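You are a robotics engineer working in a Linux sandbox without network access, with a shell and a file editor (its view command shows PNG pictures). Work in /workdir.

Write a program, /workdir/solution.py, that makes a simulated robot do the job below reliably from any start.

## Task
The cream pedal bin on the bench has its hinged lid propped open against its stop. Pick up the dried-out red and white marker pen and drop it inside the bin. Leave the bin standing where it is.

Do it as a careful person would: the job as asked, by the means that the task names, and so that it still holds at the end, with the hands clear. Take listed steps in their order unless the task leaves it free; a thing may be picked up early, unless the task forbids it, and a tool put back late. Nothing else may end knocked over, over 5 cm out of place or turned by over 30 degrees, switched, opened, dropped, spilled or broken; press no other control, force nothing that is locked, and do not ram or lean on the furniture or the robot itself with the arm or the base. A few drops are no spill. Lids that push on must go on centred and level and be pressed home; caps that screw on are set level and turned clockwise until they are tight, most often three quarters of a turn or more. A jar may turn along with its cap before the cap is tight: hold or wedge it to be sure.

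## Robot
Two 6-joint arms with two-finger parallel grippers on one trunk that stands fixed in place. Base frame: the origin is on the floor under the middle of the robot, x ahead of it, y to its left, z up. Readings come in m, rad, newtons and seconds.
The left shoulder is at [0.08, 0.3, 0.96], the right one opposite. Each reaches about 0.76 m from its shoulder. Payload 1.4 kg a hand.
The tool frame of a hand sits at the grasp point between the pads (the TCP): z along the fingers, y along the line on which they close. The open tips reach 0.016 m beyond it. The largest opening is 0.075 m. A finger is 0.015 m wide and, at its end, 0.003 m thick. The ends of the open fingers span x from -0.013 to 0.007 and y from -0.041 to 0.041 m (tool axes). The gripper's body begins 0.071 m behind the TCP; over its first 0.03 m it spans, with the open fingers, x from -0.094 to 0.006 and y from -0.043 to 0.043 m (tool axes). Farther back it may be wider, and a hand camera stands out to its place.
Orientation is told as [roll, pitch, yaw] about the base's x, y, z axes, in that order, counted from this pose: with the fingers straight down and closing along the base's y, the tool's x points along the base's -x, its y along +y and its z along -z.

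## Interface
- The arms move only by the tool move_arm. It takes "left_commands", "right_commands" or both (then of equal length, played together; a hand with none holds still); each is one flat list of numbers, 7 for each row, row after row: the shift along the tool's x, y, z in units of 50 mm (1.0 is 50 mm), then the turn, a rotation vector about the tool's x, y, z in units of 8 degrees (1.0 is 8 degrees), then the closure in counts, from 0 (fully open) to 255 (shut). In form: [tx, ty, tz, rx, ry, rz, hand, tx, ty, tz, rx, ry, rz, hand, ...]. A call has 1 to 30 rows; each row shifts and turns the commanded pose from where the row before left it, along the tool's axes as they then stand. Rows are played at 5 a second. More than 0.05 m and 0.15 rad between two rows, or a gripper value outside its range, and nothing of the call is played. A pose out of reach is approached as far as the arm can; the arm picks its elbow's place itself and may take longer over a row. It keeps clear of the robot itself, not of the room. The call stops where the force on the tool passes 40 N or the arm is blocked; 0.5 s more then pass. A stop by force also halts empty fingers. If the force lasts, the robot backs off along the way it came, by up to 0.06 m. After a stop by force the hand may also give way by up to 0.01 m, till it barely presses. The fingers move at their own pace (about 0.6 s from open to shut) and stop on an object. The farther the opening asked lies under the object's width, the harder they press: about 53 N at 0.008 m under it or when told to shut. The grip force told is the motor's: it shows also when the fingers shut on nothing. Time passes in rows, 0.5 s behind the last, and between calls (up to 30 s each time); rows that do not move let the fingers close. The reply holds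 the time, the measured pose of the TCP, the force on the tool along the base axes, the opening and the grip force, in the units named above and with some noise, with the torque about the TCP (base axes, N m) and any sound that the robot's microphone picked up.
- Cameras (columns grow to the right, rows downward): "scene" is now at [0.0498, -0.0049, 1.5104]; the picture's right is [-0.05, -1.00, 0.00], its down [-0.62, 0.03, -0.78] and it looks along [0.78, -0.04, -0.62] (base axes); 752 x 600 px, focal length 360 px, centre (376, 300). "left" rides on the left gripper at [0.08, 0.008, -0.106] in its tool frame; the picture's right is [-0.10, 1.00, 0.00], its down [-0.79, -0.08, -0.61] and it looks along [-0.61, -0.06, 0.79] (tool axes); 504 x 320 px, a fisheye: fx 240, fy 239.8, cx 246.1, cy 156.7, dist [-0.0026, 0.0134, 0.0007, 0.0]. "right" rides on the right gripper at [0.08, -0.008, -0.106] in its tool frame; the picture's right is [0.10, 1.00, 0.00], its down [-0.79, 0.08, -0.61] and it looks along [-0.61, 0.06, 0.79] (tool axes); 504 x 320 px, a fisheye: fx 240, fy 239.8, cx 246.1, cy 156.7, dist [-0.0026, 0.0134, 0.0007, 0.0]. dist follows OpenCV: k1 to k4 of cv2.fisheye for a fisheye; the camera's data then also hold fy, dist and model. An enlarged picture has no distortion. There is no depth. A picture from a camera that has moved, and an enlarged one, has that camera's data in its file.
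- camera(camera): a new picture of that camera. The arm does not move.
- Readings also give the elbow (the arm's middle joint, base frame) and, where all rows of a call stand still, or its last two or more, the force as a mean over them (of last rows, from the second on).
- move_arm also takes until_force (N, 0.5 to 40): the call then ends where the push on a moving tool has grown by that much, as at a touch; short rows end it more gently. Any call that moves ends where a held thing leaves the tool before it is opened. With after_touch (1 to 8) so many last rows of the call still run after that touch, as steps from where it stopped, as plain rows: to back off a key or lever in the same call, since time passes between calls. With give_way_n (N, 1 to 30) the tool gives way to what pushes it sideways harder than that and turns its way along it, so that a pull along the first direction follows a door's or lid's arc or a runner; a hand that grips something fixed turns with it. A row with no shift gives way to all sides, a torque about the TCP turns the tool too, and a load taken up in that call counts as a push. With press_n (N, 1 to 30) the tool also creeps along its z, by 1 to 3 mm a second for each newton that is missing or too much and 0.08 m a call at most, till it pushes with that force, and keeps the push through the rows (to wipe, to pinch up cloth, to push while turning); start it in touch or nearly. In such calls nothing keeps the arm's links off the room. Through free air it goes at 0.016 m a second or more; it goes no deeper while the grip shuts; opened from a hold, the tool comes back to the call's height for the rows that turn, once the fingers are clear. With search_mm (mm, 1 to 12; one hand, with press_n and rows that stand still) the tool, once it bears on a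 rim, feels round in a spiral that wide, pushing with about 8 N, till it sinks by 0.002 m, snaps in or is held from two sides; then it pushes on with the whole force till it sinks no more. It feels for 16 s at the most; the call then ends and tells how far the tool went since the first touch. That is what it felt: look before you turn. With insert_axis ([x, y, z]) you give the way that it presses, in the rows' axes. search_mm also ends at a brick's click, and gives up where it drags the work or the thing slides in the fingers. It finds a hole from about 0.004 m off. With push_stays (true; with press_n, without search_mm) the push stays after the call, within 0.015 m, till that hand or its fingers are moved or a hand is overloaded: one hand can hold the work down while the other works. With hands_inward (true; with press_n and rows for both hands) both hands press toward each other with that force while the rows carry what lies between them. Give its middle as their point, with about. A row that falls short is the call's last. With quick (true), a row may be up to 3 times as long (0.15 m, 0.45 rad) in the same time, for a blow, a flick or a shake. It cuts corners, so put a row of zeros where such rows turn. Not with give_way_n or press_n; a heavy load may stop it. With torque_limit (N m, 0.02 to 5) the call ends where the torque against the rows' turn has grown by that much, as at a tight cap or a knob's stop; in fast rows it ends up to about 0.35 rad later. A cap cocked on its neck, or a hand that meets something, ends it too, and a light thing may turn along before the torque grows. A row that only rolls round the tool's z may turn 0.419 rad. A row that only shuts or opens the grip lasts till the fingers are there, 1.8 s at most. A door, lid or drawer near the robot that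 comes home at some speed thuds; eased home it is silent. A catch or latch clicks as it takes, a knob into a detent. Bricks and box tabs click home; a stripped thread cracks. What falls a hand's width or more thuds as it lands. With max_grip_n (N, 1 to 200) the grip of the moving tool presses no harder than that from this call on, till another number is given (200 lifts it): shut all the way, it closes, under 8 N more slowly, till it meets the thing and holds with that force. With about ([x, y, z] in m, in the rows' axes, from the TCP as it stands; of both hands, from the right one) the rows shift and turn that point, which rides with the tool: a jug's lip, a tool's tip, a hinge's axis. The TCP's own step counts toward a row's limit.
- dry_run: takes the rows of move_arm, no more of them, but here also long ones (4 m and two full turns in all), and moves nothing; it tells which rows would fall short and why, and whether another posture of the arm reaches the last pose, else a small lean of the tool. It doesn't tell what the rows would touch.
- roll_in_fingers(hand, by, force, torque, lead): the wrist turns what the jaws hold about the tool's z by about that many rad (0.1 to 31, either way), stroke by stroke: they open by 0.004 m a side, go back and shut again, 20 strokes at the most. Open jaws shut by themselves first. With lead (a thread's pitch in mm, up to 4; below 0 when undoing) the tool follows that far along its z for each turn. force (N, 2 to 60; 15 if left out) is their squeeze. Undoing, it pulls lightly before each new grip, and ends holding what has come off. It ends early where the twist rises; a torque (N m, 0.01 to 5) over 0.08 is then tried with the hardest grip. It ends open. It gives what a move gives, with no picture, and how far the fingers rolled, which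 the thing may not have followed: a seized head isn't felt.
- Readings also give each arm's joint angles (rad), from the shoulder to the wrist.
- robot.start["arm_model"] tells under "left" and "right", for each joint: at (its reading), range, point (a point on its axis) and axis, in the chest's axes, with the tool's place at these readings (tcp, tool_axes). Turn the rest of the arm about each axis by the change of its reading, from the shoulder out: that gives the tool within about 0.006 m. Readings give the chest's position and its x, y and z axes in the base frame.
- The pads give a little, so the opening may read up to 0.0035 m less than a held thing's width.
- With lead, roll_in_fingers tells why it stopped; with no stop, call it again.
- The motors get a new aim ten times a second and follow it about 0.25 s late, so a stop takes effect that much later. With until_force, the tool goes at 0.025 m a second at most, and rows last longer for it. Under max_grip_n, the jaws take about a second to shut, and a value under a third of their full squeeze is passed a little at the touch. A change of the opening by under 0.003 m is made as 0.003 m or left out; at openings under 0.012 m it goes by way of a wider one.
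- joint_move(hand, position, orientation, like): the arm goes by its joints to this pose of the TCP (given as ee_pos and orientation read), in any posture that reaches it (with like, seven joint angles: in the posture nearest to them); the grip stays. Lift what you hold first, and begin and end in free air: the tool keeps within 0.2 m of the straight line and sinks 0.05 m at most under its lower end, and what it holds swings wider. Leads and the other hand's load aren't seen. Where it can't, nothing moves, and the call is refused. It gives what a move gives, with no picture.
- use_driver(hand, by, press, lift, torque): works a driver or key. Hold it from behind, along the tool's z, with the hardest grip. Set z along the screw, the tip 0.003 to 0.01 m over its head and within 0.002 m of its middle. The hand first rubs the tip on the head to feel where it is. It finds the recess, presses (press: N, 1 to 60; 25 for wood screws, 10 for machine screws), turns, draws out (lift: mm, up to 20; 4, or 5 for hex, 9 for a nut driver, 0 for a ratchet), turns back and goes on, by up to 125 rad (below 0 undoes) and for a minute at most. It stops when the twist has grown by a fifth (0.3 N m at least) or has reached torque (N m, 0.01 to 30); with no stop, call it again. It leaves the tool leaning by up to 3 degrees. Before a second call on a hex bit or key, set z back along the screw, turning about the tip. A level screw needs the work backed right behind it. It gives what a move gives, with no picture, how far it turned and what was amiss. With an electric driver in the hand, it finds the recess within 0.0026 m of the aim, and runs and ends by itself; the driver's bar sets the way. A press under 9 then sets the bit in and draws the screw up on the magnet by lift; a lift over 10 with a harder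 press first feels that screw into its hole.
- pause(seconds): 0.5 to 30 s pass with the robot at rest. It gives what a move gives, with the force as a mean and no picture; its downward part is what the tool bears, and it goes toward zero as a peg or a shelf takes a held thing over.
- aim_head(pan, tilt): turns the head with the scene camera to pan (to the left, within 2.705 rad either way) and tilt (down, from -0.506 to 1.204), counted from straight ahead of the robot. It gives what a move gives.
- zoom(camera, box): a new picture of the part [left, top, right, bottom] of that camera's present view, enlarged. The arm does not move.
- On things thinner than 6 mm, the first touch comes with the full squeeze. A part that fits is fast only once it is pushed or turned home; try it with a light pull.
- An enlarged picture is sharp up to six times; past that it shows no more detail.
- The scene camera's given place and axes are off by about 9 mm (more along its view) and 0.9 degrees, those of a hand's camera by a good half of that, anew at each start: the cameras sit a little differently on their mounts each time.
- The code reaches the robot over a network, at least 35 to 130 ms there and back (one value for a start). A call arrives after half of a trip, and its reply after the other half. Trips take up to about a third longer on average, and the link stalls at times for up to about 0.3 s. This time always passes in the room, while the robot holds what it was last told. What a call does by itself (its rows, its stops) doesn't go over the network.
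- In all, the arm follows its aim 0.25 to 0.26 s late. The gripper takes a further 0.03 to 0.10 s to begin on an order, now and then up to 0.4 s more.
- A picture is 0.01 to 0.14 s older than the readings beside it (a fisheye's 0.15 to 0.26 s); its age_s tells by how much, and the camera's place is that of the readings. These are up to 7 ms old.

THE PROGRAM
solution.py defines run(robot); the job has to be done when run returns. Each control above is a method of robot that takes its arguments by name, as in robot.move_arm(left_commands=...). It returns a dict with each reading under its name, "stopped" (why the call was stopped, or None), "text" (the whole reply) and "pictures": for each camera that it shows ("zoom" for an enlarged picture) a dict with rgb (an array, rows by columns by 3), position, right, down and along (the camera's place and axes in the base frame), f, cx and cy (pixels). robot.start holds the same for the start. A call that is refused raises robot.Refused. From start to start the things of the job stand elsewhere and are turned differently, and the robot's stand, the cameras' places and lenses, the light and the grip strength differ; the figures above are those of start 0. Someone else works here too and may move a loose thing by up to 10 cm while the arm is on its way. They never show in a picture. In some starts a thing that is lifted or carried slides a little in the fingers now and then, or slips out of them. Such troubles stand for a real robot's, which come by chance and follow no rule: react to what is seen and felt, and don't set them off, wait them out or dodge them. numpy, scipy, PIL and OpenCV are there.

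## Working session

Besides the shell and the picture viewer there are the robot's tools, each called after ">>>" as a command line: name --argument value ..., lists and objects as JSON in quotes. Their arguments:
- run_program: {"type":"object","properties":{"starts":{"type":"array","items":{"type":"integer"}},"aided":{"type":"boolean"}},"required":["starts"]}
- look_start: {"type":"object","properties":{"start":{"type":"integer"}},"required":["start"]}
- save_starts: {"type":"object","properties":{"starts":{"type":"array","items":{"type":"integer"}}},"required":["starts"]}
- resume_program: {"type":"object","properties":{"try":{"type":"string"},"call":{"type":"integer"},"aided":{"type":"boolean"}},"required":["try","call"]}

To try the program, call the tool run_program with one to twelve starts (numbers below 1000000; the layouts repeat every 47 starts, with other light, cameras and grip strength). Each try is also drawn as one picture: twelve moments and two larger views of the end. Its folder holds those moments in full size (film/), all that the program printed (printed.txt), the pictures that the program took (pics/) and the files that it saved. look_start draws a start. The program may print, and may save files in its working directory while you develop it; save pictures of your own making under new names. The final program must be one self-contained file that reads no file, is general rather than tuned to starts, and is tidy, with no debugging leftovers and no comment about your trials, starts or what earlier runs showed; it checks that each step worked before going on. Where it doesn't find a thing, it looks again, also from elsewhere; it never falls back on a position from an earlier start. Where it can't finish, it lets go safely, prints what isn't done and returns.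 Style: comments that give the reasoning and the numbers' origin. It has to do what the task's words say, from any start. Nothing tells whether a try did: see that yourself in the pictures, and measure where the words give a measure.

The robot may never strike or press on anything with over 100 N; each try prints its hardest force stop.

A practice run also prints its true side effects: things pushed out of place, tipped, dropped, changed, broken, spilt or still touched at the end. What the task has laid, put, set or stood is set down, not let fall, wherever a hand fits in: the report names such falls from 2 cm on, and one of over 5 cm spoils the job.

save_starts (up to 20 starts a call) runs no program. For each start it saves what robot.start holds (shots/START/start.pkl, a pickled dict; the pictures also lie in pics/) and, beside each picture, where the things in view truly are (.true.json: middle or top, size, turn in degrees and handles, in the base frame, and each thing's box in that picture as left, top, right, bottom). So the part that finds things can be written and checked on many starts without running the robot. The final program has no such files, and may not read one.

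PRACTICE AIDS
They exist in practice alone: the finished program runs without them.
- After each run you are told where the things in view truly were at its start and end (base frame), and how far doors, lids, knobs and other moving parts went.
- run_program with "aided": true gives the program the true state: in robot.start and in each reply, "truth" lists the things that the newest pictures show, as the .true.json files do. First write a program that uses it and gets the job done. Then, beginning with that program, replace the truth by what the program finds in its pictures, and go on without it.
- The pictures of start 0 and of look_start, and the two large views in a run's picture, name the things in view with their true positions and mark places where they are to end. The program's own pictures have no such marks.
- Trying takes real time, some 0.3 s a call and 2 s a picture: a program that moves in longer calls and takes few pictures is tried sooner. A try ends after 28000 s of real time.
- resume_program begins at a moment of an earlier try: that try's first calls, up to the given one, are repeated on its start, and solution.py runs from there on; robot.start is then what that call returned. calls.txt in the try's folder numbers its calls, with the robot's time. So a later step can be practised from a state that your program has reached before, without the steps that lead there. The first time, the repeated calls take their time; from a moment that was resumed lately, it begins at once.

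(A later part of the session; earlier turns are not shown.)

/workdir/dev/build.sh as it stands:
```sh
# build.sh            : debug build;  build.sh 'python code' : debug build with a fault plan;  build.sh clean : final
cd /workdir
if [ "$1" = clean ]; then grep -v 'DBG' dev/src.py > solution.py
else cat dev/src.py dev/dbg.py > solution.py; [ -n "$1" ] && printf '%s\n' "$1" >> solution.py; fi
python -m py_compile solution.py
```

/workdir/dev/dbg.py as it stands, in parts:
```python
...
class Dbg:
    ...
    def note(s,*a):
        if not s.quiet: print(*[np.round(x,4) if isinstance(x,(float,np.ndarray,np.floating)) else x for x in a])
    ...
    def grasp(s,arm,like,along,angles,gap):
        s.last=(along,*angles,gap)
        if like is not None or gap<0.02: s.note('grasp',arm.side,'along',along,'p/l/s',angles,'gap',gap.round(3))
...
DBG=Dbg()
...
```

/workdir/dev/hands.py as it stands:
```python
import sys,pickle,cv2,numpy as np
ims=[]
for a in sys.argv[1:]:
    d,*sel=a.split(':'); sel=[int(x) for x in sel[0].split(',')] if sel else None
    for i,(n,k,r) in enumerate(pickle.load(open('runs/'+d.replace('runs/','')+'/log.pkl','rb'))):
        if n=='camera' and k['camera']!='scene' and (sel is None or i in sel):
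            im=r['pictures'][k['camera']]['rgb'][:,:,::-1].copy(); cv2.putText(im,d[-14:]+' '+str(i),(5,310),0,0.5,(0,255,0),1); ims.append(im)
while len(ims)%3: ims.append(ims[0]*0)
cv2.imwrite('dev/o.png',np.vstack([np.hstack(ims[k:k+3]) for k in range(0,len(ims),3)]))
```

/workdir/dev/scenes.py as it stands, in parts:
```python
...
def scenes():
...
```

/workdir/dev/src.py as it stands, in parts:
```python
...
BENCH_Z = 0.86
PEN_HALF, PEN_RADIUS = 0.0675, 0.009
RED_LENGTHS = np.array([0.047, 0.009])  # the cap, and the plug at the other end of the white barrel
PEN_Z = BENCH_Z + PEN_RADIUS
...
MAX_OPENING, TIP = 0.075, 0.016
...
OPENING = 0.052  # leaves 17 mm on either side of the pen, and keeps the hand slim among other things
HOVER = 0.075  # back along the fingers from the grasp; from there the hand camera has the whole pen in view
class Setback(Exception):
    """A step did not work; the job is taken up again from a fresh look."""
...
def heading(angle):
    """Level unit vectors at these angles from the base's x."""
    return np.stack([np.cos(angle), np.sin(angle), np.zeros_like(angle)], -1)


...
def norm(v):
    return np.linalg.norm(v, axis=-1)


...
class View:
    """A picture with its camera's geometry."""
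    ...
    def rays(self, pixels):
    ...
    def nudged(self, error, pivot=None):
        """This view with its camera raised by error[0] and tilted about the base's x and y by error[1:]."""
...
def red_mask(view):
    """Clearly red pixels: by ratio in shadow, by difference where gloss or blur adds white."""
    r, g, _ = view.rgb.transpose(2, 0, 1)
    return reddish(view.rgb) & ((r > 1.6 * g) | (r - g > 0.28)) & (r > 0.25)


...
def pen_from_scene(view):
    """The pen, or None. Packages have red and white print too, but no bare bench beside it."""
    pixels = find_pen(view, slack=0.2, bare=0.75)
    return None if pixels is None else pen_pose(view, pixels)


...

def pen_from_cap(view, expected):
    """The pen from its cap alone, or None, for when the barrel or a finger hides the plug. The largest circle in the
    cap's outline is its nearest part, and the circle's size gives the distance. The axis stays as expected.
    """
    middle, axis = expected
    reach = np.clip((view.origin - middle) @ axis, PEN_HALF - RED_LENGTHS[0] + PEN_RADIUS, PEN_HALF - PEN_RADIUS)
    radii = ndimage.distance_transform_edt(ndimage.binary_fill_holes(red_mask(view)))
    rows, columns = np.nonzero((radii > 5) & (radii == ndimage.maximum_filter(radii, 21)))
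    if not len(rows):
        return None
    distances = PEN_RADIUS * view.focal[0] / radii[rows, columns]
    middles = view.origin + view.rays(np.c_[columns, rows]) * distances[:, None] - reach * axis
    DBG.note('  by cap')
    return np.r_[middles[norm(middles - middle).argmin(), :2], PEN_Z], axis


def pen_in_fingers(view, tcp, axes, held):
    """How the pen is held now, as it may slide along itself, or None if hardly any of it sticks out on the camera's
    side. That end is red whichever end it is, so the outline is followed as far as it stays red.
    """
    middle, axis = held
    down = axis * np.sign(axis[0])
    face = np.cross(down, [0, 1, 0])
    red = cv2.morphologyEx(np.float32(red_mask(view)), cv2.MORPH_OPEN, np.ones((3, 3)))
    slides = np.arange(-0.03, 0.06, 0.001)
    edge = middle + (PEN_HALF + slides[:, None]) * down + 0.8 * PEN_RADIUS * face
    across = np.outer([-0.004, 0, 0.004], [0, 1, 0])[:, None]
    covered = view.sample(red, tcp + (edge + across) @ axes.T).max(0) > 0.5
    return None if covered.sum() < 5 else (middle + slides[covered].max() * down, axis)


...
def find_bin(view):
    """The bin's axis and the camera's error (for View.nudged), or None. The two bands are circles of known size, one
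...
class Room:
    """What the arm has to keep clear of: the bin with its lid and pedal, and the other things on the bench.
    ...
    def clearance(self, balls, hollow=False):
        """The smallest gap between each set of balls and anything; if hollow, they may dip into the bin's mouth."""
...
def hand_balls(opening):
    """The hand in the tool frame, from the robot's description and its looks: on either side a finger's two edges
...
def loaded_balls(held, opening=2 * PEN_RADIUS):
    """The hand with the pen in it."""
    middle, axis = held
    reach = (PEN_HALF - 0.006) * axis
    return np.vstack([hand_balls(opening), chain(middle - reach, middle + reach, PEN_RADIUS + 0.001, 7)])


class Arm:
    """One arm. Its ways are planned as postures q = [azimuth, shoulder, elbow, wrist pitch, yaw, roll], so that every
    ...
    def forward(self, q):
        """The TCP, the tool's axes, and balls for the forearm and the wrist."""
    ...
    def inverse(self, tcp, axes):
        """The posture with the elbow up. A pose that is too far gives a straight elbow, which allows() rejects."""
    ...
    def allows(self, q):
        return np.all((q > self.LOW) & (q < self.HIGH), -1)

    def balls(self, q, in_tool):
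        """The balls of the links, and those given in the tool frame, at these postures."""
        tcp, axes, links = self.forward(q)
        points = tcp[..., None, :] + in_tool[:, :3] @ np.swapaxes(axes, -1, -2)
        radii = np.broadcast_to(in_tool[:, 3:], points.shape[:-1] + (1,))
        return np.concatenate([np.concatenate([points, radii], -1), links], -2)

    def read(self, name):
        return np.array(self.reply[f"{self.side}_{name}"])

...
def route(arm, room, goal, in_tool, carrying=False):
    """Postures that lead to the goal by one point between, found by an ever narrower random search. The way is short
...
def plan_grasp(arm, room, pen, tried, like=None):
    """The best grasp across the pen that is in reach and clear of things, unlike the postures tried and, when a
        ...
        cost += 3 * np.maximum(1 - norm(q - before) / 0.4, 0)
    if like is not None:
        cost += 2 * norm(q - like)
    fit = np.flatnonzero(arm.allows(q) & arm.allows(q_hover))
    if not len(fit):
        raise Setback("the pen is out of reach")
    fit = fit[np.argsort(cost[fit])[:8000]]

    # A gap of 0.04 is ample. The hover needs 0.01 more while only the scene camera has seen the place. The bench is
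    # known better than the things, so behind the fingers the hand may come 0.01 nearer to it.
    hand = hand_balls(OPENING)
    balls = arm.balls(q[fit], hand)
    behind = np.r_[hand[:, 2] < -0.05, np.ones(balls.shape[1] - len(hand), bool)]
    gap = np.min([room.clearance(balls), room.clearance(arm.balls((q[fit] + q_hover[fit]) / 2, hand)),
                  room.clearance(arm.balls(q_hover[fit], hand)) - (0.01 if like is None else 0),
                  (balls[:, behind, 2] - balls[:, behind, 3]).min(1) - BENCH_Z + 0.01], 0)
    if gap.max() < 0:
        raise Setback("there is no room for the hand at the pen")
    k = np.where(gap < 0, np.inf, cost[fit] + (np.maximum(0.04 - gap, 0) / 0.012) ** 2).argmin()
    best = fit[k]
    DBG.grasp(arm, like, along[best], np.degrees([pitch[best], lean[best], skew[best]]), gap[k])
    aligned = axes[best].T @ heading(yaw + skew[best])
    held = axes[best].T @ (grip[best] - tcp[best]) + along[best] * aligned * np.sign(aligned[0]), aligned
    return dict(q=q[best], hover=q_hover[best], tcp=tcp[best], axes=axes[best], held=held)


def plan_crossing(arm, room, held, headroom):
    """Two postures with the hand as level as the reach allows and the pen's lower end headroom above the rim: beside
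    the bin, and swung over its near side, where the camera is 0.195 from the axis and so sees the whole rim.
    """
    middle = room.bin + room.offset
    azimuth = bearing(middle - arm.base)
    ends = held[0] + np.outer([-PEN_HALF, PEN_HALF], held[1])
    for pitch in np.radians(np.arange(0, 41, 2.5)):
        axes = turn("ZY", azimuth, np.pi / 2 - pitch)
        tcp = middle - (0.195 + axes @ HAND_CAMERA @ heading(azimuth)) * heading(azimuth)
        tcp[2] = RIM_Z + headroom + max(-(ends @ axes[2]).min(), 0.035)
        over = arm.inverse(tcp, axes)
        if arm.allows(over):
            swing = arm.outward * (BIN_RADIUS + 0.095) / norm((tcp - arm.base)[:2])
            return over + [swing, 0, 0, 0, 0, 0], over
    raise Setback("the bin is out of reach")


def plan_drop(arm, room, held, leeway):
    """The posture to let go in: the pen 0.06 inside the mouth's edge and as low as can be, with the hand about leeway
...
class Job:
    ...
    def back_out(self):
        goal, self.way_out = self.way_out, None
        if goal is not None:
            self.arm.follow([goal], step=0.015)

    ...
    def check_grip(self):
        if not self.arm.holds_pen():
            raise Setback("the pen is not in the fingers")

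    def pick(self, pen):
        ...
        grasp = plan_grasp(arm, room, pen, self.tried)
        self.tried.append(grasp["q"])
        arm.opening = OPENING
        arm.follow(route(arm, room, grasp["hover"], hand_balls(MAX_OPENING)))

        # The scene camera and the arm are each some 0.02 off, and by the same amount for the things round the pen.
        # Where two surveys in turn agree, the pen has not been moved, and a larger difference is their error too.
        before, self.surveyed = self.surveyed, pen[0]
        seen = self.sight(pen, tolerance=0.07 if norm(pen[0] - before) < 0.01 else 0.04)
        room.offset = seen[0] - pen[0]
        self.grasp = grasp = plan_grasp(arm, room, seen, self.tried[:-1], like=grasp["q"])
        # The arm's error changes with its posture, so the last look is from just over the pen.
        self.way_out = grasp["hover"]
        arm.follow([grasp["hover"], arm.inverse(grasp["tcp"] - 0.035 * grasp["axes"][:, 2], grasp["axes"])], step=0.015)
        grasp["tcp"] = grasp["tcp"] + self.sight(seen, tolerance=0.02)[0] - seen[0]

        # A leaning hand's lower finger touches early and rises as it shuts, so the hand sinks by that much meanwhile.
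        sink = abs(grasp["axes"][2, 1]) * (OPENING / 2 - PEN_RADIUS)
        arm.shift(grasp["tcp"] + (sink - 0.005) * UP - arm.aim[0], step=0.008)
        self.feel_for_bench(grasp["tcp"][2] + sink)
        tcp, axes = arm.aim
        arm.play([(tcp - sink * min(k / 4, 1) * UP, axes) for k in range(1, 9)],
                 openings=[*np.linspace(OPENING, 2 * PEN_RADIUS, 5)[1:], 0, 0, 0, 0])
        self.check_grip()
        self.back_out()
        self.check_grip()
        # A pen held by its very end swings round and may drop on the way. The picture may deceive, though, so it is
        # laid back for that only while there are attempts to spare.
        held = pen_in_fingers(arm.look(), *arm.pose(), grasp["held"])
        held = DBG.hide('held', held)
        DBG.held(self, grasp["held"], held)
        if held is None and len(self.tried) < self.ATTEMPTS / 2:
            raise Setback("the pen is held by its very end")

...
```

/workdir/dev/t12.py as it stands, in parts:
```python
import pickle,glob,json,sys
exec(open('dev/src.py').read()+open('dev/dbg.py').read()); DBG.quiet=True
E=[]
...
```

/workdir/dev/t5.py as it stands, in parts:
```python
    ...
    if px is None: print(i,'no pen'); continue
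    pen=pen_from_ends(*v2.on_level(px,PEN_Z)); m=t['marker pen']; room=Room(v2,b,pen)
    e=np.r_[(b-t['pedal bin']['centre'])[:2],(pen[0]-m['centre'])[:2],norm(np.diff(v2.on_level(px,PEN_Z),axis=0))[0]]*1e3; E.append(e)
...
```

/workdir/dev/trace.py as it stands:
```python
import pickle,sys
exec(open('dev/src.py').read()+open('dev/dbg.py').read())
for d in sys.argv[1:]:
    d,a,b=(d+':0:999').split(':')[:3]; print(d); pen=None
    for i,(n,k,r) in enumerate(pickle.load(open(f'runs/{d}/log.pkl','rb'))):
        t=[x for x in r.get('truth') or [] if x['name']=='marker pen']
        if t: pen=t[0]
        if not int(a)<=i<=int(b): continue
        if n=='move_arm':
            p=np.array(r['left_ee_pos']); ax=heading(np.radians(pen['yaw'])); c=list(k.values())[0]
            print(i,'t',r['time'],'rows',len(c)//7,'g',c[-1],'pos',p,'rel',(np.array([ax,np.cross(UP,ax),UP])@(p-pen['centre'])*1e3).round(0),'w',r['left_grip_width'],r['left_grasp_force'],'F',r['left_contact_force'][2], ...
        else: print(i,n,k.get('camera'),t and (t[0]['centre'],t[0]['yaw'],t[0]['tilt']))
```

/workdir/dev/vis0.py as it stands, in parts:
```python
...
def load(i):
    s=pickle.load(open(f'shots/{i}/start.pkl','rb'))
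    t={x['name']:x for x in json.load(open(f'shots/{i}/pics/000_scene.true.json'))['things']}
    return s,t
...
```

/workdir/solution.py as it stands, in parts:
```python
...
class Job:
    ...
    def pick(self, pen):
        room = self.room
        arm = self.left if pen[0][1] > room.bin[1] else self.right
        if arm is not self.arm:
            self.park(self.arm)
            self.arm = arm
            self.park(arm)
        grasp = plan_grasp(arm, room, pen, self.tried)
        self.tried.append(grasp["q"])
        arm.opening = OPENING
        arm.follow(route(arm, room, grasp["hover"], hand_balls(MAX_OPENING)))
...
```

```bash
cd /workdir; python dev/trace.py 024_start54:8:32; python dev/hands.py 024_start54:9,14,16,21,23,28 024_start74:5,7,9
```

```text
024_start54
8 t 14.5 rows 6 g 78.0 pos [0.4334 0.0737 0.9194] rel [-94.  54.  51.] w 0.0518 0.1 F 2.4  
9 camera left ([0.524, 0.015, 0.868], -3.0, 54)
10 t 16.2 rows 5 g 78.0 pos [0.4258 0.0823 0.9441] rel [-102.   62.   76.] w 0.0518 0.0 F -1.2  
11 t 21.1 rows 21 g 78.0 pos [0.3047 0.5504 1.0019] rel [-247.  523.  134.] w 0.0518 0.0 F 1.9  
12 camera scene ([0.524, 0.015, 0.868], -3.0, 54)
13 t 26.7 rows 22 g 78.0 pos [0.4447 0.0819 0.9354] rel [-83.  63.  67.] w 0.0518 0.1 F 1.6  
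14 camera left ([0.524, 0.015, 0.868], -3.0, 54)
15 t 29.0 rows 7 g 78.0 pos [0.4699 0.0373 0.9049] rel [-55.  19.  37.] w 0.0518 0.1 F 0.8  
16 camera left ([0.524, 0.015, 0.868], -3.0, 54)
17 t 30.7 rows 5 g 78.0 pos [0.454  0.0561 0.9274] rel [-72.  37.  59.] w 0.0518 0.1 F -0.1  
18 t 35.6 rows 21 g 78.0 pos [0.3054 0.5479 1.0037] rel [-246.  521.  136.] w 0.0518 0.1 F -2.5  
19 camera scene ([0.524, 0.015, 0.868], -3.0, 54)
20 t 41.3 rows 22 g 78.0 pos [0.4622 0.0928 0.9375] rel [-66.  74.  70.] w 0.0518 0.0 F 1.0  
21 camera left ([0.524, 0.015, 0.868], -3.0, 54)
22 t 43.6 rows 7 g 78.0 pos [0.4746 0.0432 0.9086] rel [-51.  26.  41.] w 0.0518 0.1 F 0.1  
23 camera left ([0.524, 0.015, 0.868], -3.0, 54)
24 t 45.7 rows 7 g 78.0 pos [0.4894 0.0269 0.9004] rel [-35.  10.  32.] w 0.0518 0.2 F 1.3  
25 t 46.9 rows 3 g 78.0 pos [0.4899 0.0264 0.8999] rel [-35.  10.  32.] w 0.0518 0.0 F 7.4  
26 t 49.2 rows 8 g 255.0 pos [0.4957 0.0171 0.8932] rel [-29.   3.  25.] w 0.0158 57.0 F 6.3  
27 t 51.4 rows 8 g 255.0 pos [0.467  0.0653 0.9291] rel [-28.   7.  28.] w 0.0151 53.0 F 0.4  
28 camera left ([0.492, 0.051, 0.901], -16.0, 55)
29 t 56.0 rows 19 g 255.0 pos [0.5694 0.1109 1.3092] rel [-42.   2.   5.] w 0.0151 53.1 F -4.3  
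30 camera left ([0.61, 0.102, 1.304], -10.0, 84)
31 camera scene ([0.61, 0.102, 1.304], -10.0, 84)
32 t 59.6 rows 14 g 255.0 pos [ 0.4582 -0.0772  1.3141] rel [-39.  -4.   8.] w 0.0151 52.6 F 4.0  
```

View /workdir/dev/o.png

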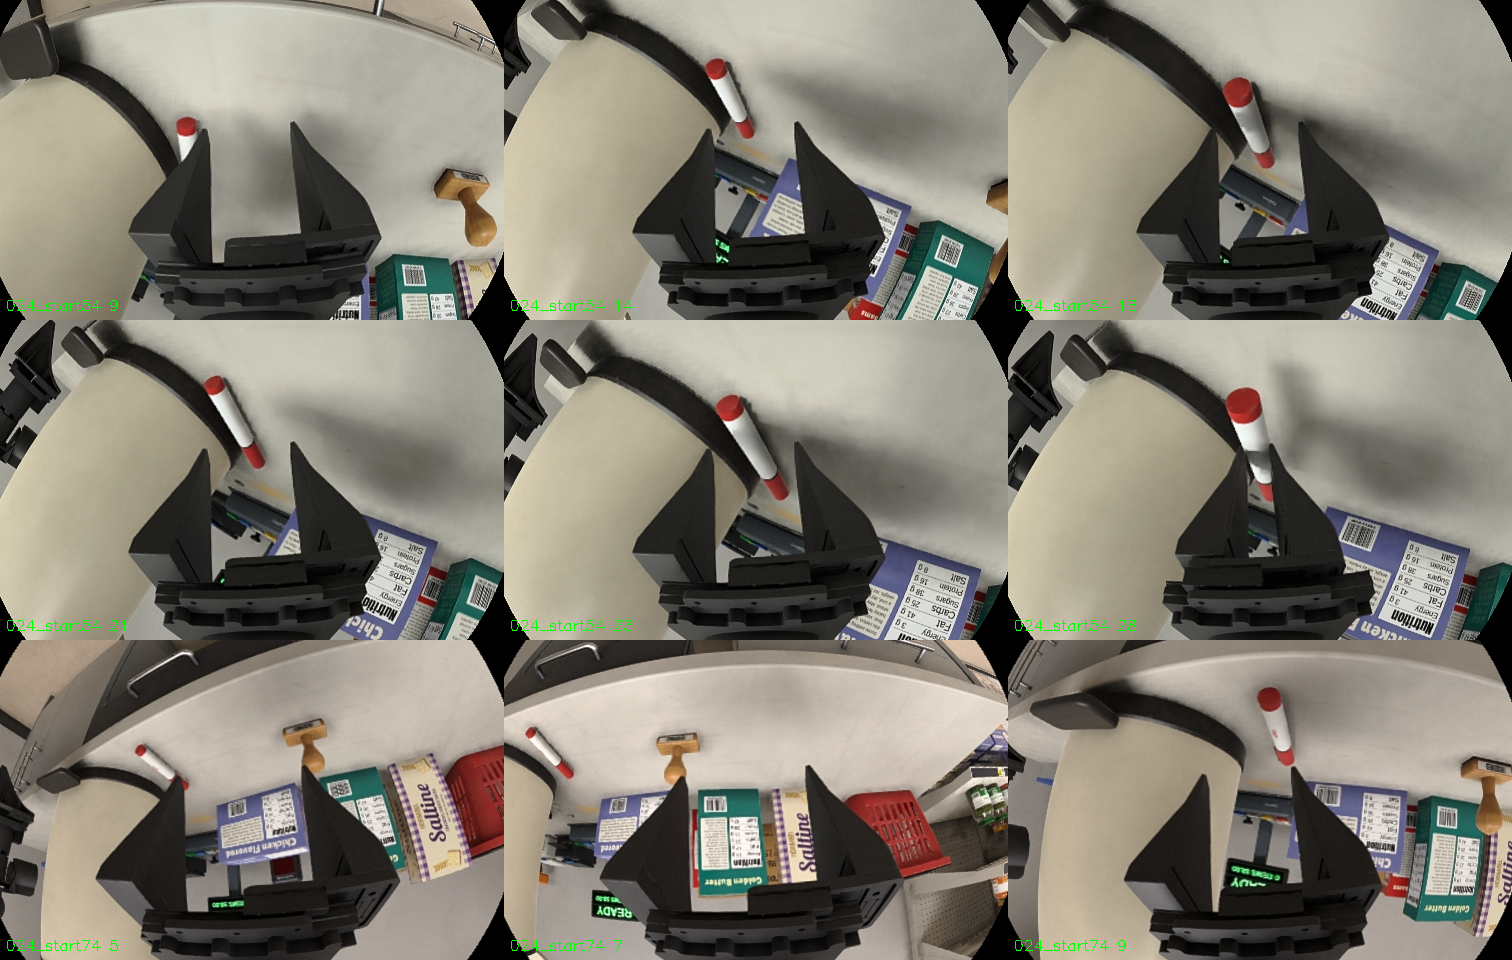

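```bash
cd /workdir; python - <<'E'
s=open('dev/src.py').read()
def rep(a,b):
    global s
    assert s.count(a)==1,(s.count(a),a)
    s=s.replace(a,b)
a=s.index("def pen_from_cap"); b=s.index("def pen_in_fingers")
s=s[:a]+'''def pen_from_end(view, expected):
    """The pen from one red end alone, or None, for when the barrel or a finger hides the other. That is the cap,
    unless the plug's disc faces the camera. The largest circle in the end's outline is its nearest part, and the
    circle's size gives the distance. The axis stays as expected.
    """
    middle, axis = expected
    reach = np.clip((view.origin - middle) @ axis, PEN_HALF - RED_LENGTHS[0] + PEN_RADIUS, PEN_HALF - PEN_RADIUS)
    sight = middle - PEN_HALF * axis - view.origin
    if sight @ axis > 0.5 * norm(sight):
        reach = RED_LENGTHS[1] / 2 - PEN_HALF
    radii = ndimage.distance_transform_edt(ndimage.binary_fill_holes(red_mask(view)))
    rows, columns = np.nonzero((radii > 5) & (radii == ndimage.maximum_filter(radii, 21)))
    if not len(rows):
        return None
    distances = PEN_RADIUS * view.focal[0] / radii[rows, columns]
    middles = view.origin + view.rays(np.c_[columns, rows]) * distances[:, None] - reach * axis
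    DBG.note('  by end')
    return np.r_[middles[norm(middles - middle).argmin(), :2], PEN_Z], axis


'''+s[b:]
s=s.replace("pen_from_cap","pen_from_end")
open('dev/src.py','w').write(s)
E
sed -i 's/pen_from_cap/pen_from_end/' dev/t12.py; python dev/t12.py | awk '/^-?1 / || /nan/ || /\[ *-1\./'
```

```text
015_start10 7 [ -1.  41. 228.  72.  16.  nan  nan]
015_start10 12 [ -1.  44. 254. -16.   2.  -4.  -0.]
015_start10 14 [ -1.  37. 223. -36.   4.  -1.   1.]
015_start10 16 [ -1.  30. 201. -14.   1.   2.   4.]
015_start27 5 [ -1.  25. 285.  -7.   6.   1.   7.]
015_start27 7 [ -1.  19. 253.  -7.   8.   1.   9.]
015_start27 12 [ -1.  24. 286. -13.   4.   1.   6.]
015_start27 16 [ -1.  25. 284.  -8.   5.   1.   7.]
015_start27 20 [ -1.  25. 283.  -8.   6.   1.   7.]
015_start27 24 [ -1.  24. 286.  -6.   6.   1.   7.]
015_start27 28 [ -1.  24. 288.  -9.   5.   1.   7.]
015_start31 7 [ -1.  38. 229. -20.  -8.   1.  -3.]
015_start31 9 [ -1.  32. 208. -15. -17.   3.  -4.]
015_start35 5 [ -1.  41. 257.   2.   9.  -1.  12.]
015_start35 7 [ -1.  34. 231. -15.  13.  -3.  11.]
015_start35 9 [ -1.  28. 209. -10.  10.  -5.  10.]
016_start27 5 [ -1.  32. 281.  -6.   4.  -2.   6.]
016_start27 7 [ -1.  28. 239.  -8.   6.  -2.   8.]
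016_start32 5 [ -1.  33. 262. -14.  -8.   0.  -5.]
016_start32 7 [ -1.  27. 241.  -8.  -4.  -1.  -2.]
016_start5 5 [ -1.  31. 259. -17. -11.   1.  -4.]
016_start5 7 [ -1.  22. 296. -15.  -4.  -2.  -0.]
016_start5 12 [ -1.  23. 270. -13. -10.   3.  -6.]
016_start5 14 [ -1.  20. 250.  -8.  -8.   3.  -6.]
017_start31 7 [ -1.  52. 169. -14.  -5.  nan  nan]
017_start8 5 [ -1.  43. 258.  16. -19.   5. -18.]
017_start8 7 [ -1.  29. 261. -16.  11. -12.  11.]
017_start8 12 [ -1.  36. 269. -13.  -5.   4.  -6.]
017_start8 14 [ -1.  31. 240.  -6.  -6.   3.  -6.]
018_start11 7 [  1.  89. 177.  -1.   1.  nan  nan]
018_start11 12 [  1.  28. 214. -13.  20.  nan  nan]
018_start11 16 [  1.  27. 216. -10.  16.  nan  nan]
018_start11 22 [  1.  23. 165. -16.  24.  nan  nan]
018_start11 27 [  1.  35. 207.  -5.  24.  nan  nan]
018_start11 31 [  1.  28. 212.  -9.  17.  nan  nan]
018_start11 35 [  1.  25. 217. -15.  14.  nan  nan]
018_start11 39 [  1.  33. 213. -30.  39.  nan  nan]
018_start12 7 [ -1.  43. 221.  -4.   1.   0.   0.]
018_start15 5 [ -1.  45. 257. -14.   7.  -7.   4.]
018_start15 7 [ -1.  39. 222. -25.   6.  -6.   5.]
018_start16 5 [ -1.  42. 261.  -3.   0.  -4.   1.]
018_start16 7 [ -1.  38. 220. -30.  -3.  -4.  -1.]
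018_start17 5 [ -1.  40. 263. -16.  -8.  -4.  -8.]
018_start17 7 [ -1.  33. 224. -18.  -8.  -2.  -6.]
018_start22 5 [ -1.  30. 286. -13.  -3.  -3.  -4.]
018_start22 7 [ -1.  24. 241. -14.  -2.  -2.  -2.]
019_start28 7 [ -1.  44. 209. -19.   5.  -3.   3.]
019_start29 5 [ -1.  39. 251.  -5.  -3.   6.  -4.]
019_start29 7 [ -1.  31. 245.  -7.   4.  nan  nan]
019_start29 12 [ -1.  26. 261.  -3.  -4.   7.  -4.]
019_start29 14 [ -1.  20. 251.  -4.  -0.   7.  -1.]
019_start30 7 [ -1.  35. 256. -27.  -6.  -6.  -6.]
019_start30 12 [ -1.  32. 273. -25.  -6. -10.  -5.]
019_start30 14 [ -1.  29. 229. -21.  -8.  -9.  -7.]
019_start33 7 [ -1.  43. 218.  -9.  -1.   4.  -5.]
020_start60 6 [  1.  29. 200.   5.   9.  nan  nan]
020_start60 8 [  1.  22. 174.  -7.   6.  nan  nan]
020_start61 5 [  1.  37. 193.   5.  15.  nan  nan]
020_start61 9 [  1.  28. 198.   4.  17.  nan  nan]
020_start61 11 [  1.  22. 173.  -4.  14.  nan  nan]
020_start63 5 [ -1.  23. 261.  -8.  -1.   4.  -1.]
020_start63 7 [ -1.  17. 236.  -6.  -3.   5.  -3.]
020_start69 5 [ -1.  40. 274. -14.  -3.  -4.  -5.]
020_start69 7 [ -1.  33. 237. -17. -12.  -3.  -5.]
020_start71 16 [  1.  26. 170.  11.   3.  nan  nan]
020_start71 28 [  1.  30. 201.  21.   7.  nan  nan]
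020_start71 33 [  1.  29. 202.  24.   7.  nan  nan]
020_start71 40 [  1.  22. 194.  20.   4.  nan  nan]
020_start73 5 [  1.  29. 207.  11.  -2.  nan  nan]
020_start73 7 [  1.  23. 173.  -5.  -0.  nan  nan]
020_start73 19 [  1.  28. 207.   2.  -2.  nan  nan]
020_start73 21 [  1.  24. 169.   1.  -3.  nan  nan]
020_start76 5 [ -1.  20. 278. -16.   7.   2.   7.]
020_start76 7 [ -1.  15. 267. -31.  10.   4.  10.]
020_start81 5 [  1.  22. 295.   5.   0.  nan  nan]
023_start54 28 [ -1.  44. 261. -13. -10.  -3. -10.]
023_start54 30 [ -1.  35. 228. -15. -14.  -1. -10.]
023_start62 9 [ -1.  40. 229.  -2.   8.   6.   4.]
023_start62 25 [ -1.  39. 266. -10.   9.   6.   7.]
023_start62 27 [ -1.  34. 236.  -2.   4.   6.   7.]
023_start62 39 [ -1.  34. 261.   2.   5.   7.   8.]
023_start62 41 [ -1.  30. 241.   3.   6.   7.   9.]
024_start54 9 [ -1.  35. 282. -21. -21.  nan  nan]
024_start54 14 [ -1.  29. 287. -12. -16.  -8. -15.]
024_start54 16 [ -1.  22. 239.  -7. -12.  nan  nan]
024_start54 21 [ -1.  39. 280. -24. -36.  -2. -11.]
024_start54 23 [ -1.  32. 236. -13. -20.  -3. -12.]
024_start74 9 [ -1.  23. 270.  -9.  -5.  -1.  -3.]
024_start74 11 [ -1.  21. 247. -12.  -5.   0.  -1.]
1 0 45 34 cap 5.0 13.0 both 10.0 9.0 range 192.0
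1 45 65 24 cap 7.0 5.0 both 4.0 3.0 range 175.0
1 65 91 13 cap -2.0 6.0 both 1.0 7.0 range 200.0
-1 0 45 66 cap -13.0 13.0 both 0.0 4.0 range 255.0
-1 45 65 17 cap -8.0 7.0 both -3.0 4.0 range 243.0
-1 65 91 4 cap -4.0 3.0 both -7.0 5.0 range 226.0
```

```bash
cd /workdir; python - <<'E'
s=open('dev/src.py').read()
def rep(a,b):
    global s
    assert s.count(a)==1,(s.count(a),a)
    s=s.replace(a,b)
rep('''    # A gap of 0.04 is ample. The hover needs 0.01 more while only the scene camera has seen the place. The bench is
    # known better than the things, so behind the fingers the hand may come 0.01 nearer to it.
''','''    # A gap of 0.04 is ample, and a brush of 0.005 is the last resort for a pen that lies against something. The hover
    # needs 0.01 more while only the scene camera has seen the place. The bench is known better than the things, so
    # behind the fingers the hand may come 0.01 nearer to it, but it must not touch it before the fingertips do.
''')
rep('''    gap = np.min([room.clearance(balls), room.clearance(arm.balls((q[fit] + q_hover[fit]) / 2, hand)),
                  room.clearance(arm.balls(q_hover[fit], hand)) - (0.01 if like is None else 0),
                  (balls[:, behind, 2] - balls[:, behind, 3]).min(1) - BENCH_Z + 0.01], 0)
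    if gap.max() < 0:
        raise Setback("there is no room for the hand at the pen")
    k = np.where(gap < 0, np.inf, cost[fit] + (np.maximum(0.04 - gap, 0) / 0.012) ** 2).argmin()
''','''    over_bench = (balls[:, behind, 2] - balls[:, behind, 3]).min(1) - BENCH_Z
    gap = np.min([room.clearance(balls), room.clearance(arm.balls((q[fit] + q_hover[fit]) / 2, hand)),
                  room.clearance(arm.balls(q_hover[fit], hand)) - (0.01 if like is None else 0), over_bench + 0.01], 0)
    usable = (gap > -0.005) & (over_bench > 0.005)
    if not usable.any():
        raise Setback("there is no room for the hand at the pen")
    k = np.where(usable, cost[fit] + (np.maximum(0.04 - gap, 0) / 0.012) ** 2, np.inf).argmin()
''')
rep("tolerance=0.07 if","tolerance=0.06 if")
open('dev/src.py','w').write(s)
E
cat > dev/t14.py <<'E'
import pickle
exec(open('dev/src.py').read()+open('dev/dbg.py').read()); DBG.quiet=True
S=pickle.load(open('dev/scenes.pkl','rb'))
for i,(s,pic,t) in sorted(S.items())[:12]:
    v=View(pic); b,e=find_bin(v); v=v.nudged(e); room=Room(v,b,pen_from_scene(v)); room.distance[:,:60]=np.maximum(room.distance[:,:60],0.2)
    class R: start=s
    arm=Arm(R,'right'); arm.aim=arm.forward(Job.PARKED*[-1,1,1,1,1,1])[:2]
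    pen=(np.r_[b[:2]+[-0.04,-0.22],PEN_Z],heading(np.array(i*0.7)))
    try:
        g=plan_grasp(arm,room,pen,[]); route(arm,room,g['hover'],hand_balls(MAX_OPENING)); arm.aim=arm.forward(g['hover'])[:2]
        beside,over=plan_crossing(arm,room,g['held'],0.065); w=route(arm,room,beside,loaded_balls(g['held']),True); arm.aim=arm.forward(over)[:2]
        q=plan_drop(arm,room,g['held'],0.032)
        print(i,np.round(DBG.last,3),arm.forward(beside)[0]-b,arm.forward(over)[0]-b,arm.forward(q)[0]-b, over.round(2))
    except Setback as w: print(i,w)
E
python dev/t14.py
```

```text
0 [-0.03  20.     0.     0.     0.041] [-0.0478 -0.2471  1.3102] [-0.0833 -0.0314  1.3102] [-0.0421 -0.0159  1.24  ] [0.36 0.34 0.85 0.38 0.   0.  ]
1 [-0.03  10.     3.     0.     0.039] [ 0.0067 -0.2535  1.3119] [-0.0732 -0.0506  1.3119] [-0.0411 -0.0284  1.24  ] [0.6  0.02 1.24 0.31 0.   0.  ]
2 [-0.03  10.    -9.     0.     0.045] [-0.0468 -0.2484  1.3119] [-0.0826 -0.0331  1.3119] [-0.0464 -0.0186  1.24  ] [0.38 0.14 1.11 0.32 0.   0.  ]
3 [-0.03   5.    18.     0.     0.041] [-0.0479 -0.2471  1.3124] [-0.0833 -0.0314  1.3124] [-0.0468 -0.0176  1.24  ] [ 0.36  0.36  0.82  0.39 -0.    0.  ]
4 [-0.03   5.     3.     0.     0.044] [-0.0689 -0.2453  1.3124] [-0.0844 -0.0281  1.3124] [-0.0474 -0.0158  1.24  ] [ 0.32 -0.13  1.38  0.32  0.    0.  ]
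5 [-0.03  25.    -3.     0.     0.045] [-0.0715 -0.2412  1.31  ] [-0.0859 -0.0231  1.31  ] [-0.0435 -0.0117  1.24  ] [0.26 0.37 0.82 0.39 0.   0.  ]
6 [-0.03  15.    -3.     0.     0.049] [-0.0476 -0.2483  1.3112] [-0.0827 -0.0328  1.3112] [-0.0465 -0.0184  1.24  ] [0.38 0.13 1.12 0.32 0.   0.  ]
7 [-0.03  10.    -3.     0.     0.042] [-0.0619 -0.2484  1.3119] [-0.083  -0.0321  1.3119] [-0.0466 -0.018   1.24  ] [ 0.37 -0.25  1.47  0.35  0.    0.  ]
8 [-0.03   5.     9.     0.     0.047] [-0.0564 -0.2469  1.3124] [-0.0836 -0.0305  1.3124] [-0.047  -0.0171  1.24  ] [0.35 0.06 1.2  0.31 0.   0.  ]
9 [-0.03  10.     3.     0.     0.044] [-0.0701 -0.2437  1.3119] [-0.0851 -0.0261  1.3119] [-0.0478 -0.0147  1.24  ] [ 0.3   0.02  1.24  0.31 -0.    0.  ]
10 [-0.03  10.     3.     0.     0.039] [-0.039  -0.2507  1.3119] [-0.0811 -0.0367  1.3119] [-0.0455 -0.0206  1.24  ] [0.43 0.   1.26 0.31 0.   0.  ]
11 [ -0.03   10.    -12.      0.      0.047] [-0.0747 -0.2416  1.3119] [-0.0858 -0.0236  1.3119] [-0.0482 -0.0133  1.24  ] [ 0.27  0.12  1.13  0.32  0.   -0.  ]
```

```bash
cd /workdir; cat > dev/t15.py <<'E'
import pickle
exec(open('dev/src.py').read()+open('dev/dbg.py').read()); DBG.quiet=True
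S=pickle.load(open('dev/scenes.pkl','rb'))
for i,(s,pic,t) in sorted(S.items()):
    v=View(pic); b,e=find_bin(v); v=v.nudged(e); pen=pen_from_scene(v)
    if pen is None: continue
    room=Room(v,b,pen); room.distance[:,:60]=np.maximum(room.distance[:,:60],0.2)
    class R: start=s
    arm=Arm(R,'right'); arm.aim=arm.forward(Job.PARKED*[-1,1,1,1,1,1])[:2]
    try:
        g=plan_grasp(arm,room,pen,[]); print(i,np.round(DBG.last,3),end=' '); route(arm,room,g['hover'],hand_balls(MAX_OPENING)); arm.aim=arm.forward(g['hover'])[:2]
        beside,over=plan_crossing(arm,room,g['held'],0.065); w=route(arm,room,beside,loaded_balls(g['held']),True); arm.aim=arm.forward(over)[:2]
        print('ok')
    except Setback as w: print(i,w)
E
python dev/t15.py
```

```text
0 the pen is out of reach
1 there is no room for the hand at the pen
2 [-0.03  -5.    36.    10.     0.032] ok
3 [ -0.03   40.    -27.    -30.      0.023] ok
4 [-0.03  15.    -6.     0.     0.039] ok
5 the pen is out of reach
6 the pen is out of reach
7 [-0.03 25.   -3.    0.    0.04] ok
8 [  0.     40.    -36.    -40.      0.028] ok
9 [ -0.03   25.    -12.    -10.      0.035] ok
10 [-0.03  35.    30.    10.     0.049] ok
11 [ -0.03   40.    -36.     10.      0.038] ok
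12 [ -0.015  35.    -21.    -20.      0.035] ok
13 [ -0.03   40.     33.    -40.      0.017] ok
15 [-0.03  40.     6.    10.     0.035] ok
16 [-0.03  15.    24.     0.     0.053] ok
17 there is no room for the hand at the pen
18 [-0.03  40.    21.     0.     0.042] ok
19 [-0.03  40.    -3.     0.     0.041] ok
20 [ -0.03   40.    -36.    -10.      0.038] ok
21 [ -0.03   15.    -27.      0.      0.037] ok
22 [-0.03  30.     3.     0.     0.036] ok
25 the pen is out of reach
27 [ -0.03   35.    -12.      0.      0.031] ok
31 [ -0.03  40.   -30.   -10.     0.03] ok
32 the pen is out of reach
35 the pen is out of reach
```

```bash
cd /workdir; sh dev/build.sh; sed -i 's/arm = self.left if pen\[0\]\[1\] > room.bin\[1\] else self.right/arm = self.right/' solution.py; grep -n "arm = self.right" solution.py
```

```text
839:        arm = self.right
```

>>> run_program --starts '[51,110]' --aided true

```text
start 51: the program ran to its end; ended at 57 s after 31 calls; force stops 0; side effects: none; picture: runs/025_start51/film.png
truly, at the start (base frame, m): marker pen middle [0.45, 0.083, 0.869], turned 66.0 degrees; pedal bin middle [0.571, -0.125, 1.032], turned -90.0 degrees; rubber stamp middle [0.531, 0.295, 0.899], turned -90.0 degrees; pedal middle [0.421, -0.125, 0.899], turned to -0.0 degrees (shut 0.0, open 6.0); cash drawer middle [0.567, 0.12, 0.749], slid to 0.0 (shut 0.0, open 0.27); butter cracker box middle [0.728, 0.357, 0.966], turned 84.0 degrees; chicken cracker box middle [0.724, 0.155, 0.927], turned 95.0 degrees; flap middle [0.724, 0.155, 0.994], turned to -0.0 degrees (shut 0.0, open 170.0); stock card middle [0.775, -0.36, 0.86], turned -93.0 degrees; flap middle [0.728, 0.357, 1.072], turned to -0.0 degrees (shut 0.0, open 170.0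); left bench cupboard door middle [0.449, -0.341, 0.486], turned to 0.0 degrees (shut 0.0, open 108.0); graham cracker box middle [0.818, 0.327, 0.955], turned 94.0 degrees; saltine cracker box middle [0.766, 0.509, 0.983], turned -89.0 degrees; coin middle [0.79, -0.11, 0.861], turned 160.0 degrees; bench scale tare button middle [0.714, -0.605, 0.879], slid to -0.0 (shut 0.0, open 0.002)
truly, at the end (base frame, m): marker pen middle [0.605, -0.114, 0.893], turned 17.0 degrees; pedal bin middle [0.571, -0.125, 1.032], turned -90.0 degrees; rubber stamp middle [0.531, 0.295, 0.899], turned -90.0 degrees; bench scale tare button middle [0.714, -0.605, 0.879], slid to -0.0 (shut 0.0, open 0.002); pedal middle [0.421, -0.125, 0.899], turned to -0.0 degrees (shut 0.0, open 6.0); top bench drawer unit drawer middle [0.658, 0.64, 0.736], slid to 0.0 (shut 0.0, open 0.495)
truly, parts that move: pedal turns from 0 (shut) to 6 (open) degrees: -0 at the start, -0 to -0 on the way, -0 at the end; cash drawer slides from 0 (shut) to 270 (open) mm: 0 at the start, 0 to 0 on the way, 0 at the end; flap turns from 0 (shut) to 170 (open) degrees: -0 at the start, -0 to -0 on the way, -0 at the end; flap turns from 0 (shut) to 170 (open) degrees: -0 at the start, -0 to -0 on the way, -0 at the end; left bench cupboard door turns from 0 (shut) to 108 (open) degrees: 0 at the start, 0 to 0 on the way, 0 at the end; bench scale tare button slides from 0 (shut) to 2 (open) mm: -0 at the start, -0 to -0 on the way, -0 at the end; flap turns from 0 (shut) to 170 (open) degrees: -0 at the start, -0 to -0 on the way, -0 at the end; top bench drawer unit drawer slides from 0 (shut) to 495 (open) mm: 0 at the start, 0 to 0 on the way, 0 at the end
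survey [6. 7.] pen [0.4588 0.0898] [9. 7.]
grasp right along -0.03 p/l/s [20. -6.  0.] gap 0.034
  bench 0 4.8 pressed [ 1. -4. 15.] F 7.2
  held [-28.  -0.  22.] -> -28.0 w 0.0155 true-read [ -2. -24.  -7.]
  held [-28.  -0.  22.] -> -26.0 w 0.0155 true-read [ 10.  -1. -30.]
  rim 0.045 23 [ -4. -31.  27.]
drop D 0.545 margin 0.062 gap 0.031 above 0.055 roll/pitch [  0. -10.]
  DROP true r,z 0.015 1.264 true-est [ 6. -0. -2.]
   49.3 ['heard: thud']
The pen is in the bin.

start 110: the program ran to its end; ended at 102 s after 53 calls; force stops 0; side effects: none; picture: runs/025_start110/film.png
truly, at the start (base frame, m): marker pen middle [0.53, 0.101, 0.869], turned -40.0 degrees; pedal bin middle [0.621, -0.125, 1.032], turned -90.0 degrees; rubber stamp middle [0.581, 0.295, 0.899], turned -90.0 degrees; pedal middle [0.471, -0.125, 0.899], turned to -0.0 degrees (shut 0.0, open 6.0); cash drawer middle [0.617, 0.12, 0.749], slid to 0.0 (shut 0.0, open 0.27); butter cracker box middle [0.778, 0.357, 0.966], turned 84.0 degrees; chicken cracker box middle [0.774, 0.155, 0.927], turned 95.0 degrees; left bench cupboard door middle [0.499, -0.341, 0.486], turned to 0.0 degrees (shut 0.0, open 108.0); flap middle [0.774, 0.155, 0.994], turned to -0.0 degrees (shut 0.0, open 170.0); flap middle [0.778, 0.357, 1.072], turned to -0.0 degrees (shut 0.0, open 170.0); stock card middle [0.825, -0.36, 0.86], turned -93.0 degrees
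truly, at the end (base frame, m): marker pen middle [0.655, -0.113, 0.894], turned 12.0 degrees; pedal bin middle [0.621, -0.125, 1.032], turned -90.0 degrees; rubber stamp middle [0.581, 0.295, 0.899], turned -90.0 degrees
truly, parts that move: pedal turns from 0 (shut) to 6 (open) degrees: -0 at the start, -0 to -0 on the way, -0 at the end; cash drawer slides from 0 (shut) to 270 (open) mm: 0 at the start, 0 to 0 on the way, 0 at the end; left bench cupboard door turns from 0 (shut) to 108 (open) degrees: 0 at the start, 0 to 0 on the way, 0 at the end; flap turns from 0 (shut) to 170 (open) degrees: -0 at the start, -0 to -0 on the way, -0 at the end; flap turns from 0 (shut) to 170 (open) degrees: -0 at the start, -0 to -0 on the way, -0 at the end; flap turns from 0 (shut) to 170 (open) degrees: -0 at the start, -0 to -0 on the way, -0 at the end; void key slides from 0 (shut) to 3 (open) mm: -0 at the start, -0 to -0 on the way, -0 at the end; clear key slides from 0 (shut) to 3 (open) mm: -0 at the start, -0 to -0 on the way, -0 at the end
survey [-10.   2.] pen [0.5255 0.1039] [-4.  3.]
  sight 8 [0.594  0.0923] moved [-75.  27.]
Starting afresh: the pen is no longer where it was seen.
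survey [-10.   2.] pen [0.5953 0.0798] [-6.  3.]
grasp right along -0.03 p/l/s [40. 27.  0.] gap 0.03
  bench 0 0.6 pressed [-1.  3. 11.] F 3.0
  t 44.4 pos [0.5153 0.1096 0.9249] err [ 0.8  1.7 -8.4] [-0.   0.3  0.4] F [ 0.2 -0.4  0.4] w 0.0 stopped in row 7 (right hand): the held thing left the tool; the commanded pose is now the measured one ['stopped in row 7 (right hand): the held thing left the tool; the commanded pose is now the measured one']
Starting afresh: the arm was stopped (stopped in row 7 (right hand): the held thing left the tool; the commanded pose is now the measured one).
  before realign [-0.2     0.2288  3.0347]
  realign [-0.7    -0.0712  2.2347] None
survey [-9.  2.] pen [0.5669 0.0957] [-5.  3.]
grasp right along -0.03 p/l/s [35. 21. 10.] gap 0.04
  bench 0 0.8 pressed [-0.  1. 11.] F 3.2
  held [-25.   0.  34.] -> -22.0 w 0.0156 true-read [ 5. -5. -3.]
  held [-25.   0.  34.] -> -23.0 w 0.0154 true-read [-2. -2. 10.]
  rim 0.025 45 [10. -1. -7.]
drop D 0.6 margin 0.059 gap 0.031 above 0.048 roll/pitch [  0. -10.]
  DROP true r,z 0.008 1.258 true-est [10.  6.  0.]
   93.3 ['heard: thud']
The pen is in the bin.
```

```bash
cd /workdir; python - <<'E'
s=open('dev/src.py').read()
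def rep(a,b):
    global s
    assert s.count(a)==1,(s.count(a),a)
    s=s.replace(a,b)
rep('''def plan_crossing(''','''def plan_lift(arm, room, grasp):
    """The posture to lift the pen to: back along the fingers, but no nearer to the bench's edge than reach and room
    demand, so that the pen stays over the bench.
    """
    back = -HOVER * grasp["axes"][:, 2]
    for share in (0, 0.25, 0.5, 0.75):
        q = arm.inverse(grasp["tcp"] + np.r_[max(back[0], share * back[0]), back[1:]], grasp["axes"])
        if arm.allows(q) and room.clearance(arm.balls(q, hand_balls(OPENING))) > 0.02:
            return q
    return grasp["hover"]


def plan_crossing(''')
rep('''        self.check_grip()
        self.back_out()
        self.check_grip()
''','''        self.check_grip()
        self.way_out = plan_lift(arm, room, grasp)
        self.back_out()
        self.check_grip()
''')
open('dev/src.py','w').write(s)
E
sh dev/build.sh
```

```text
(no output)
```

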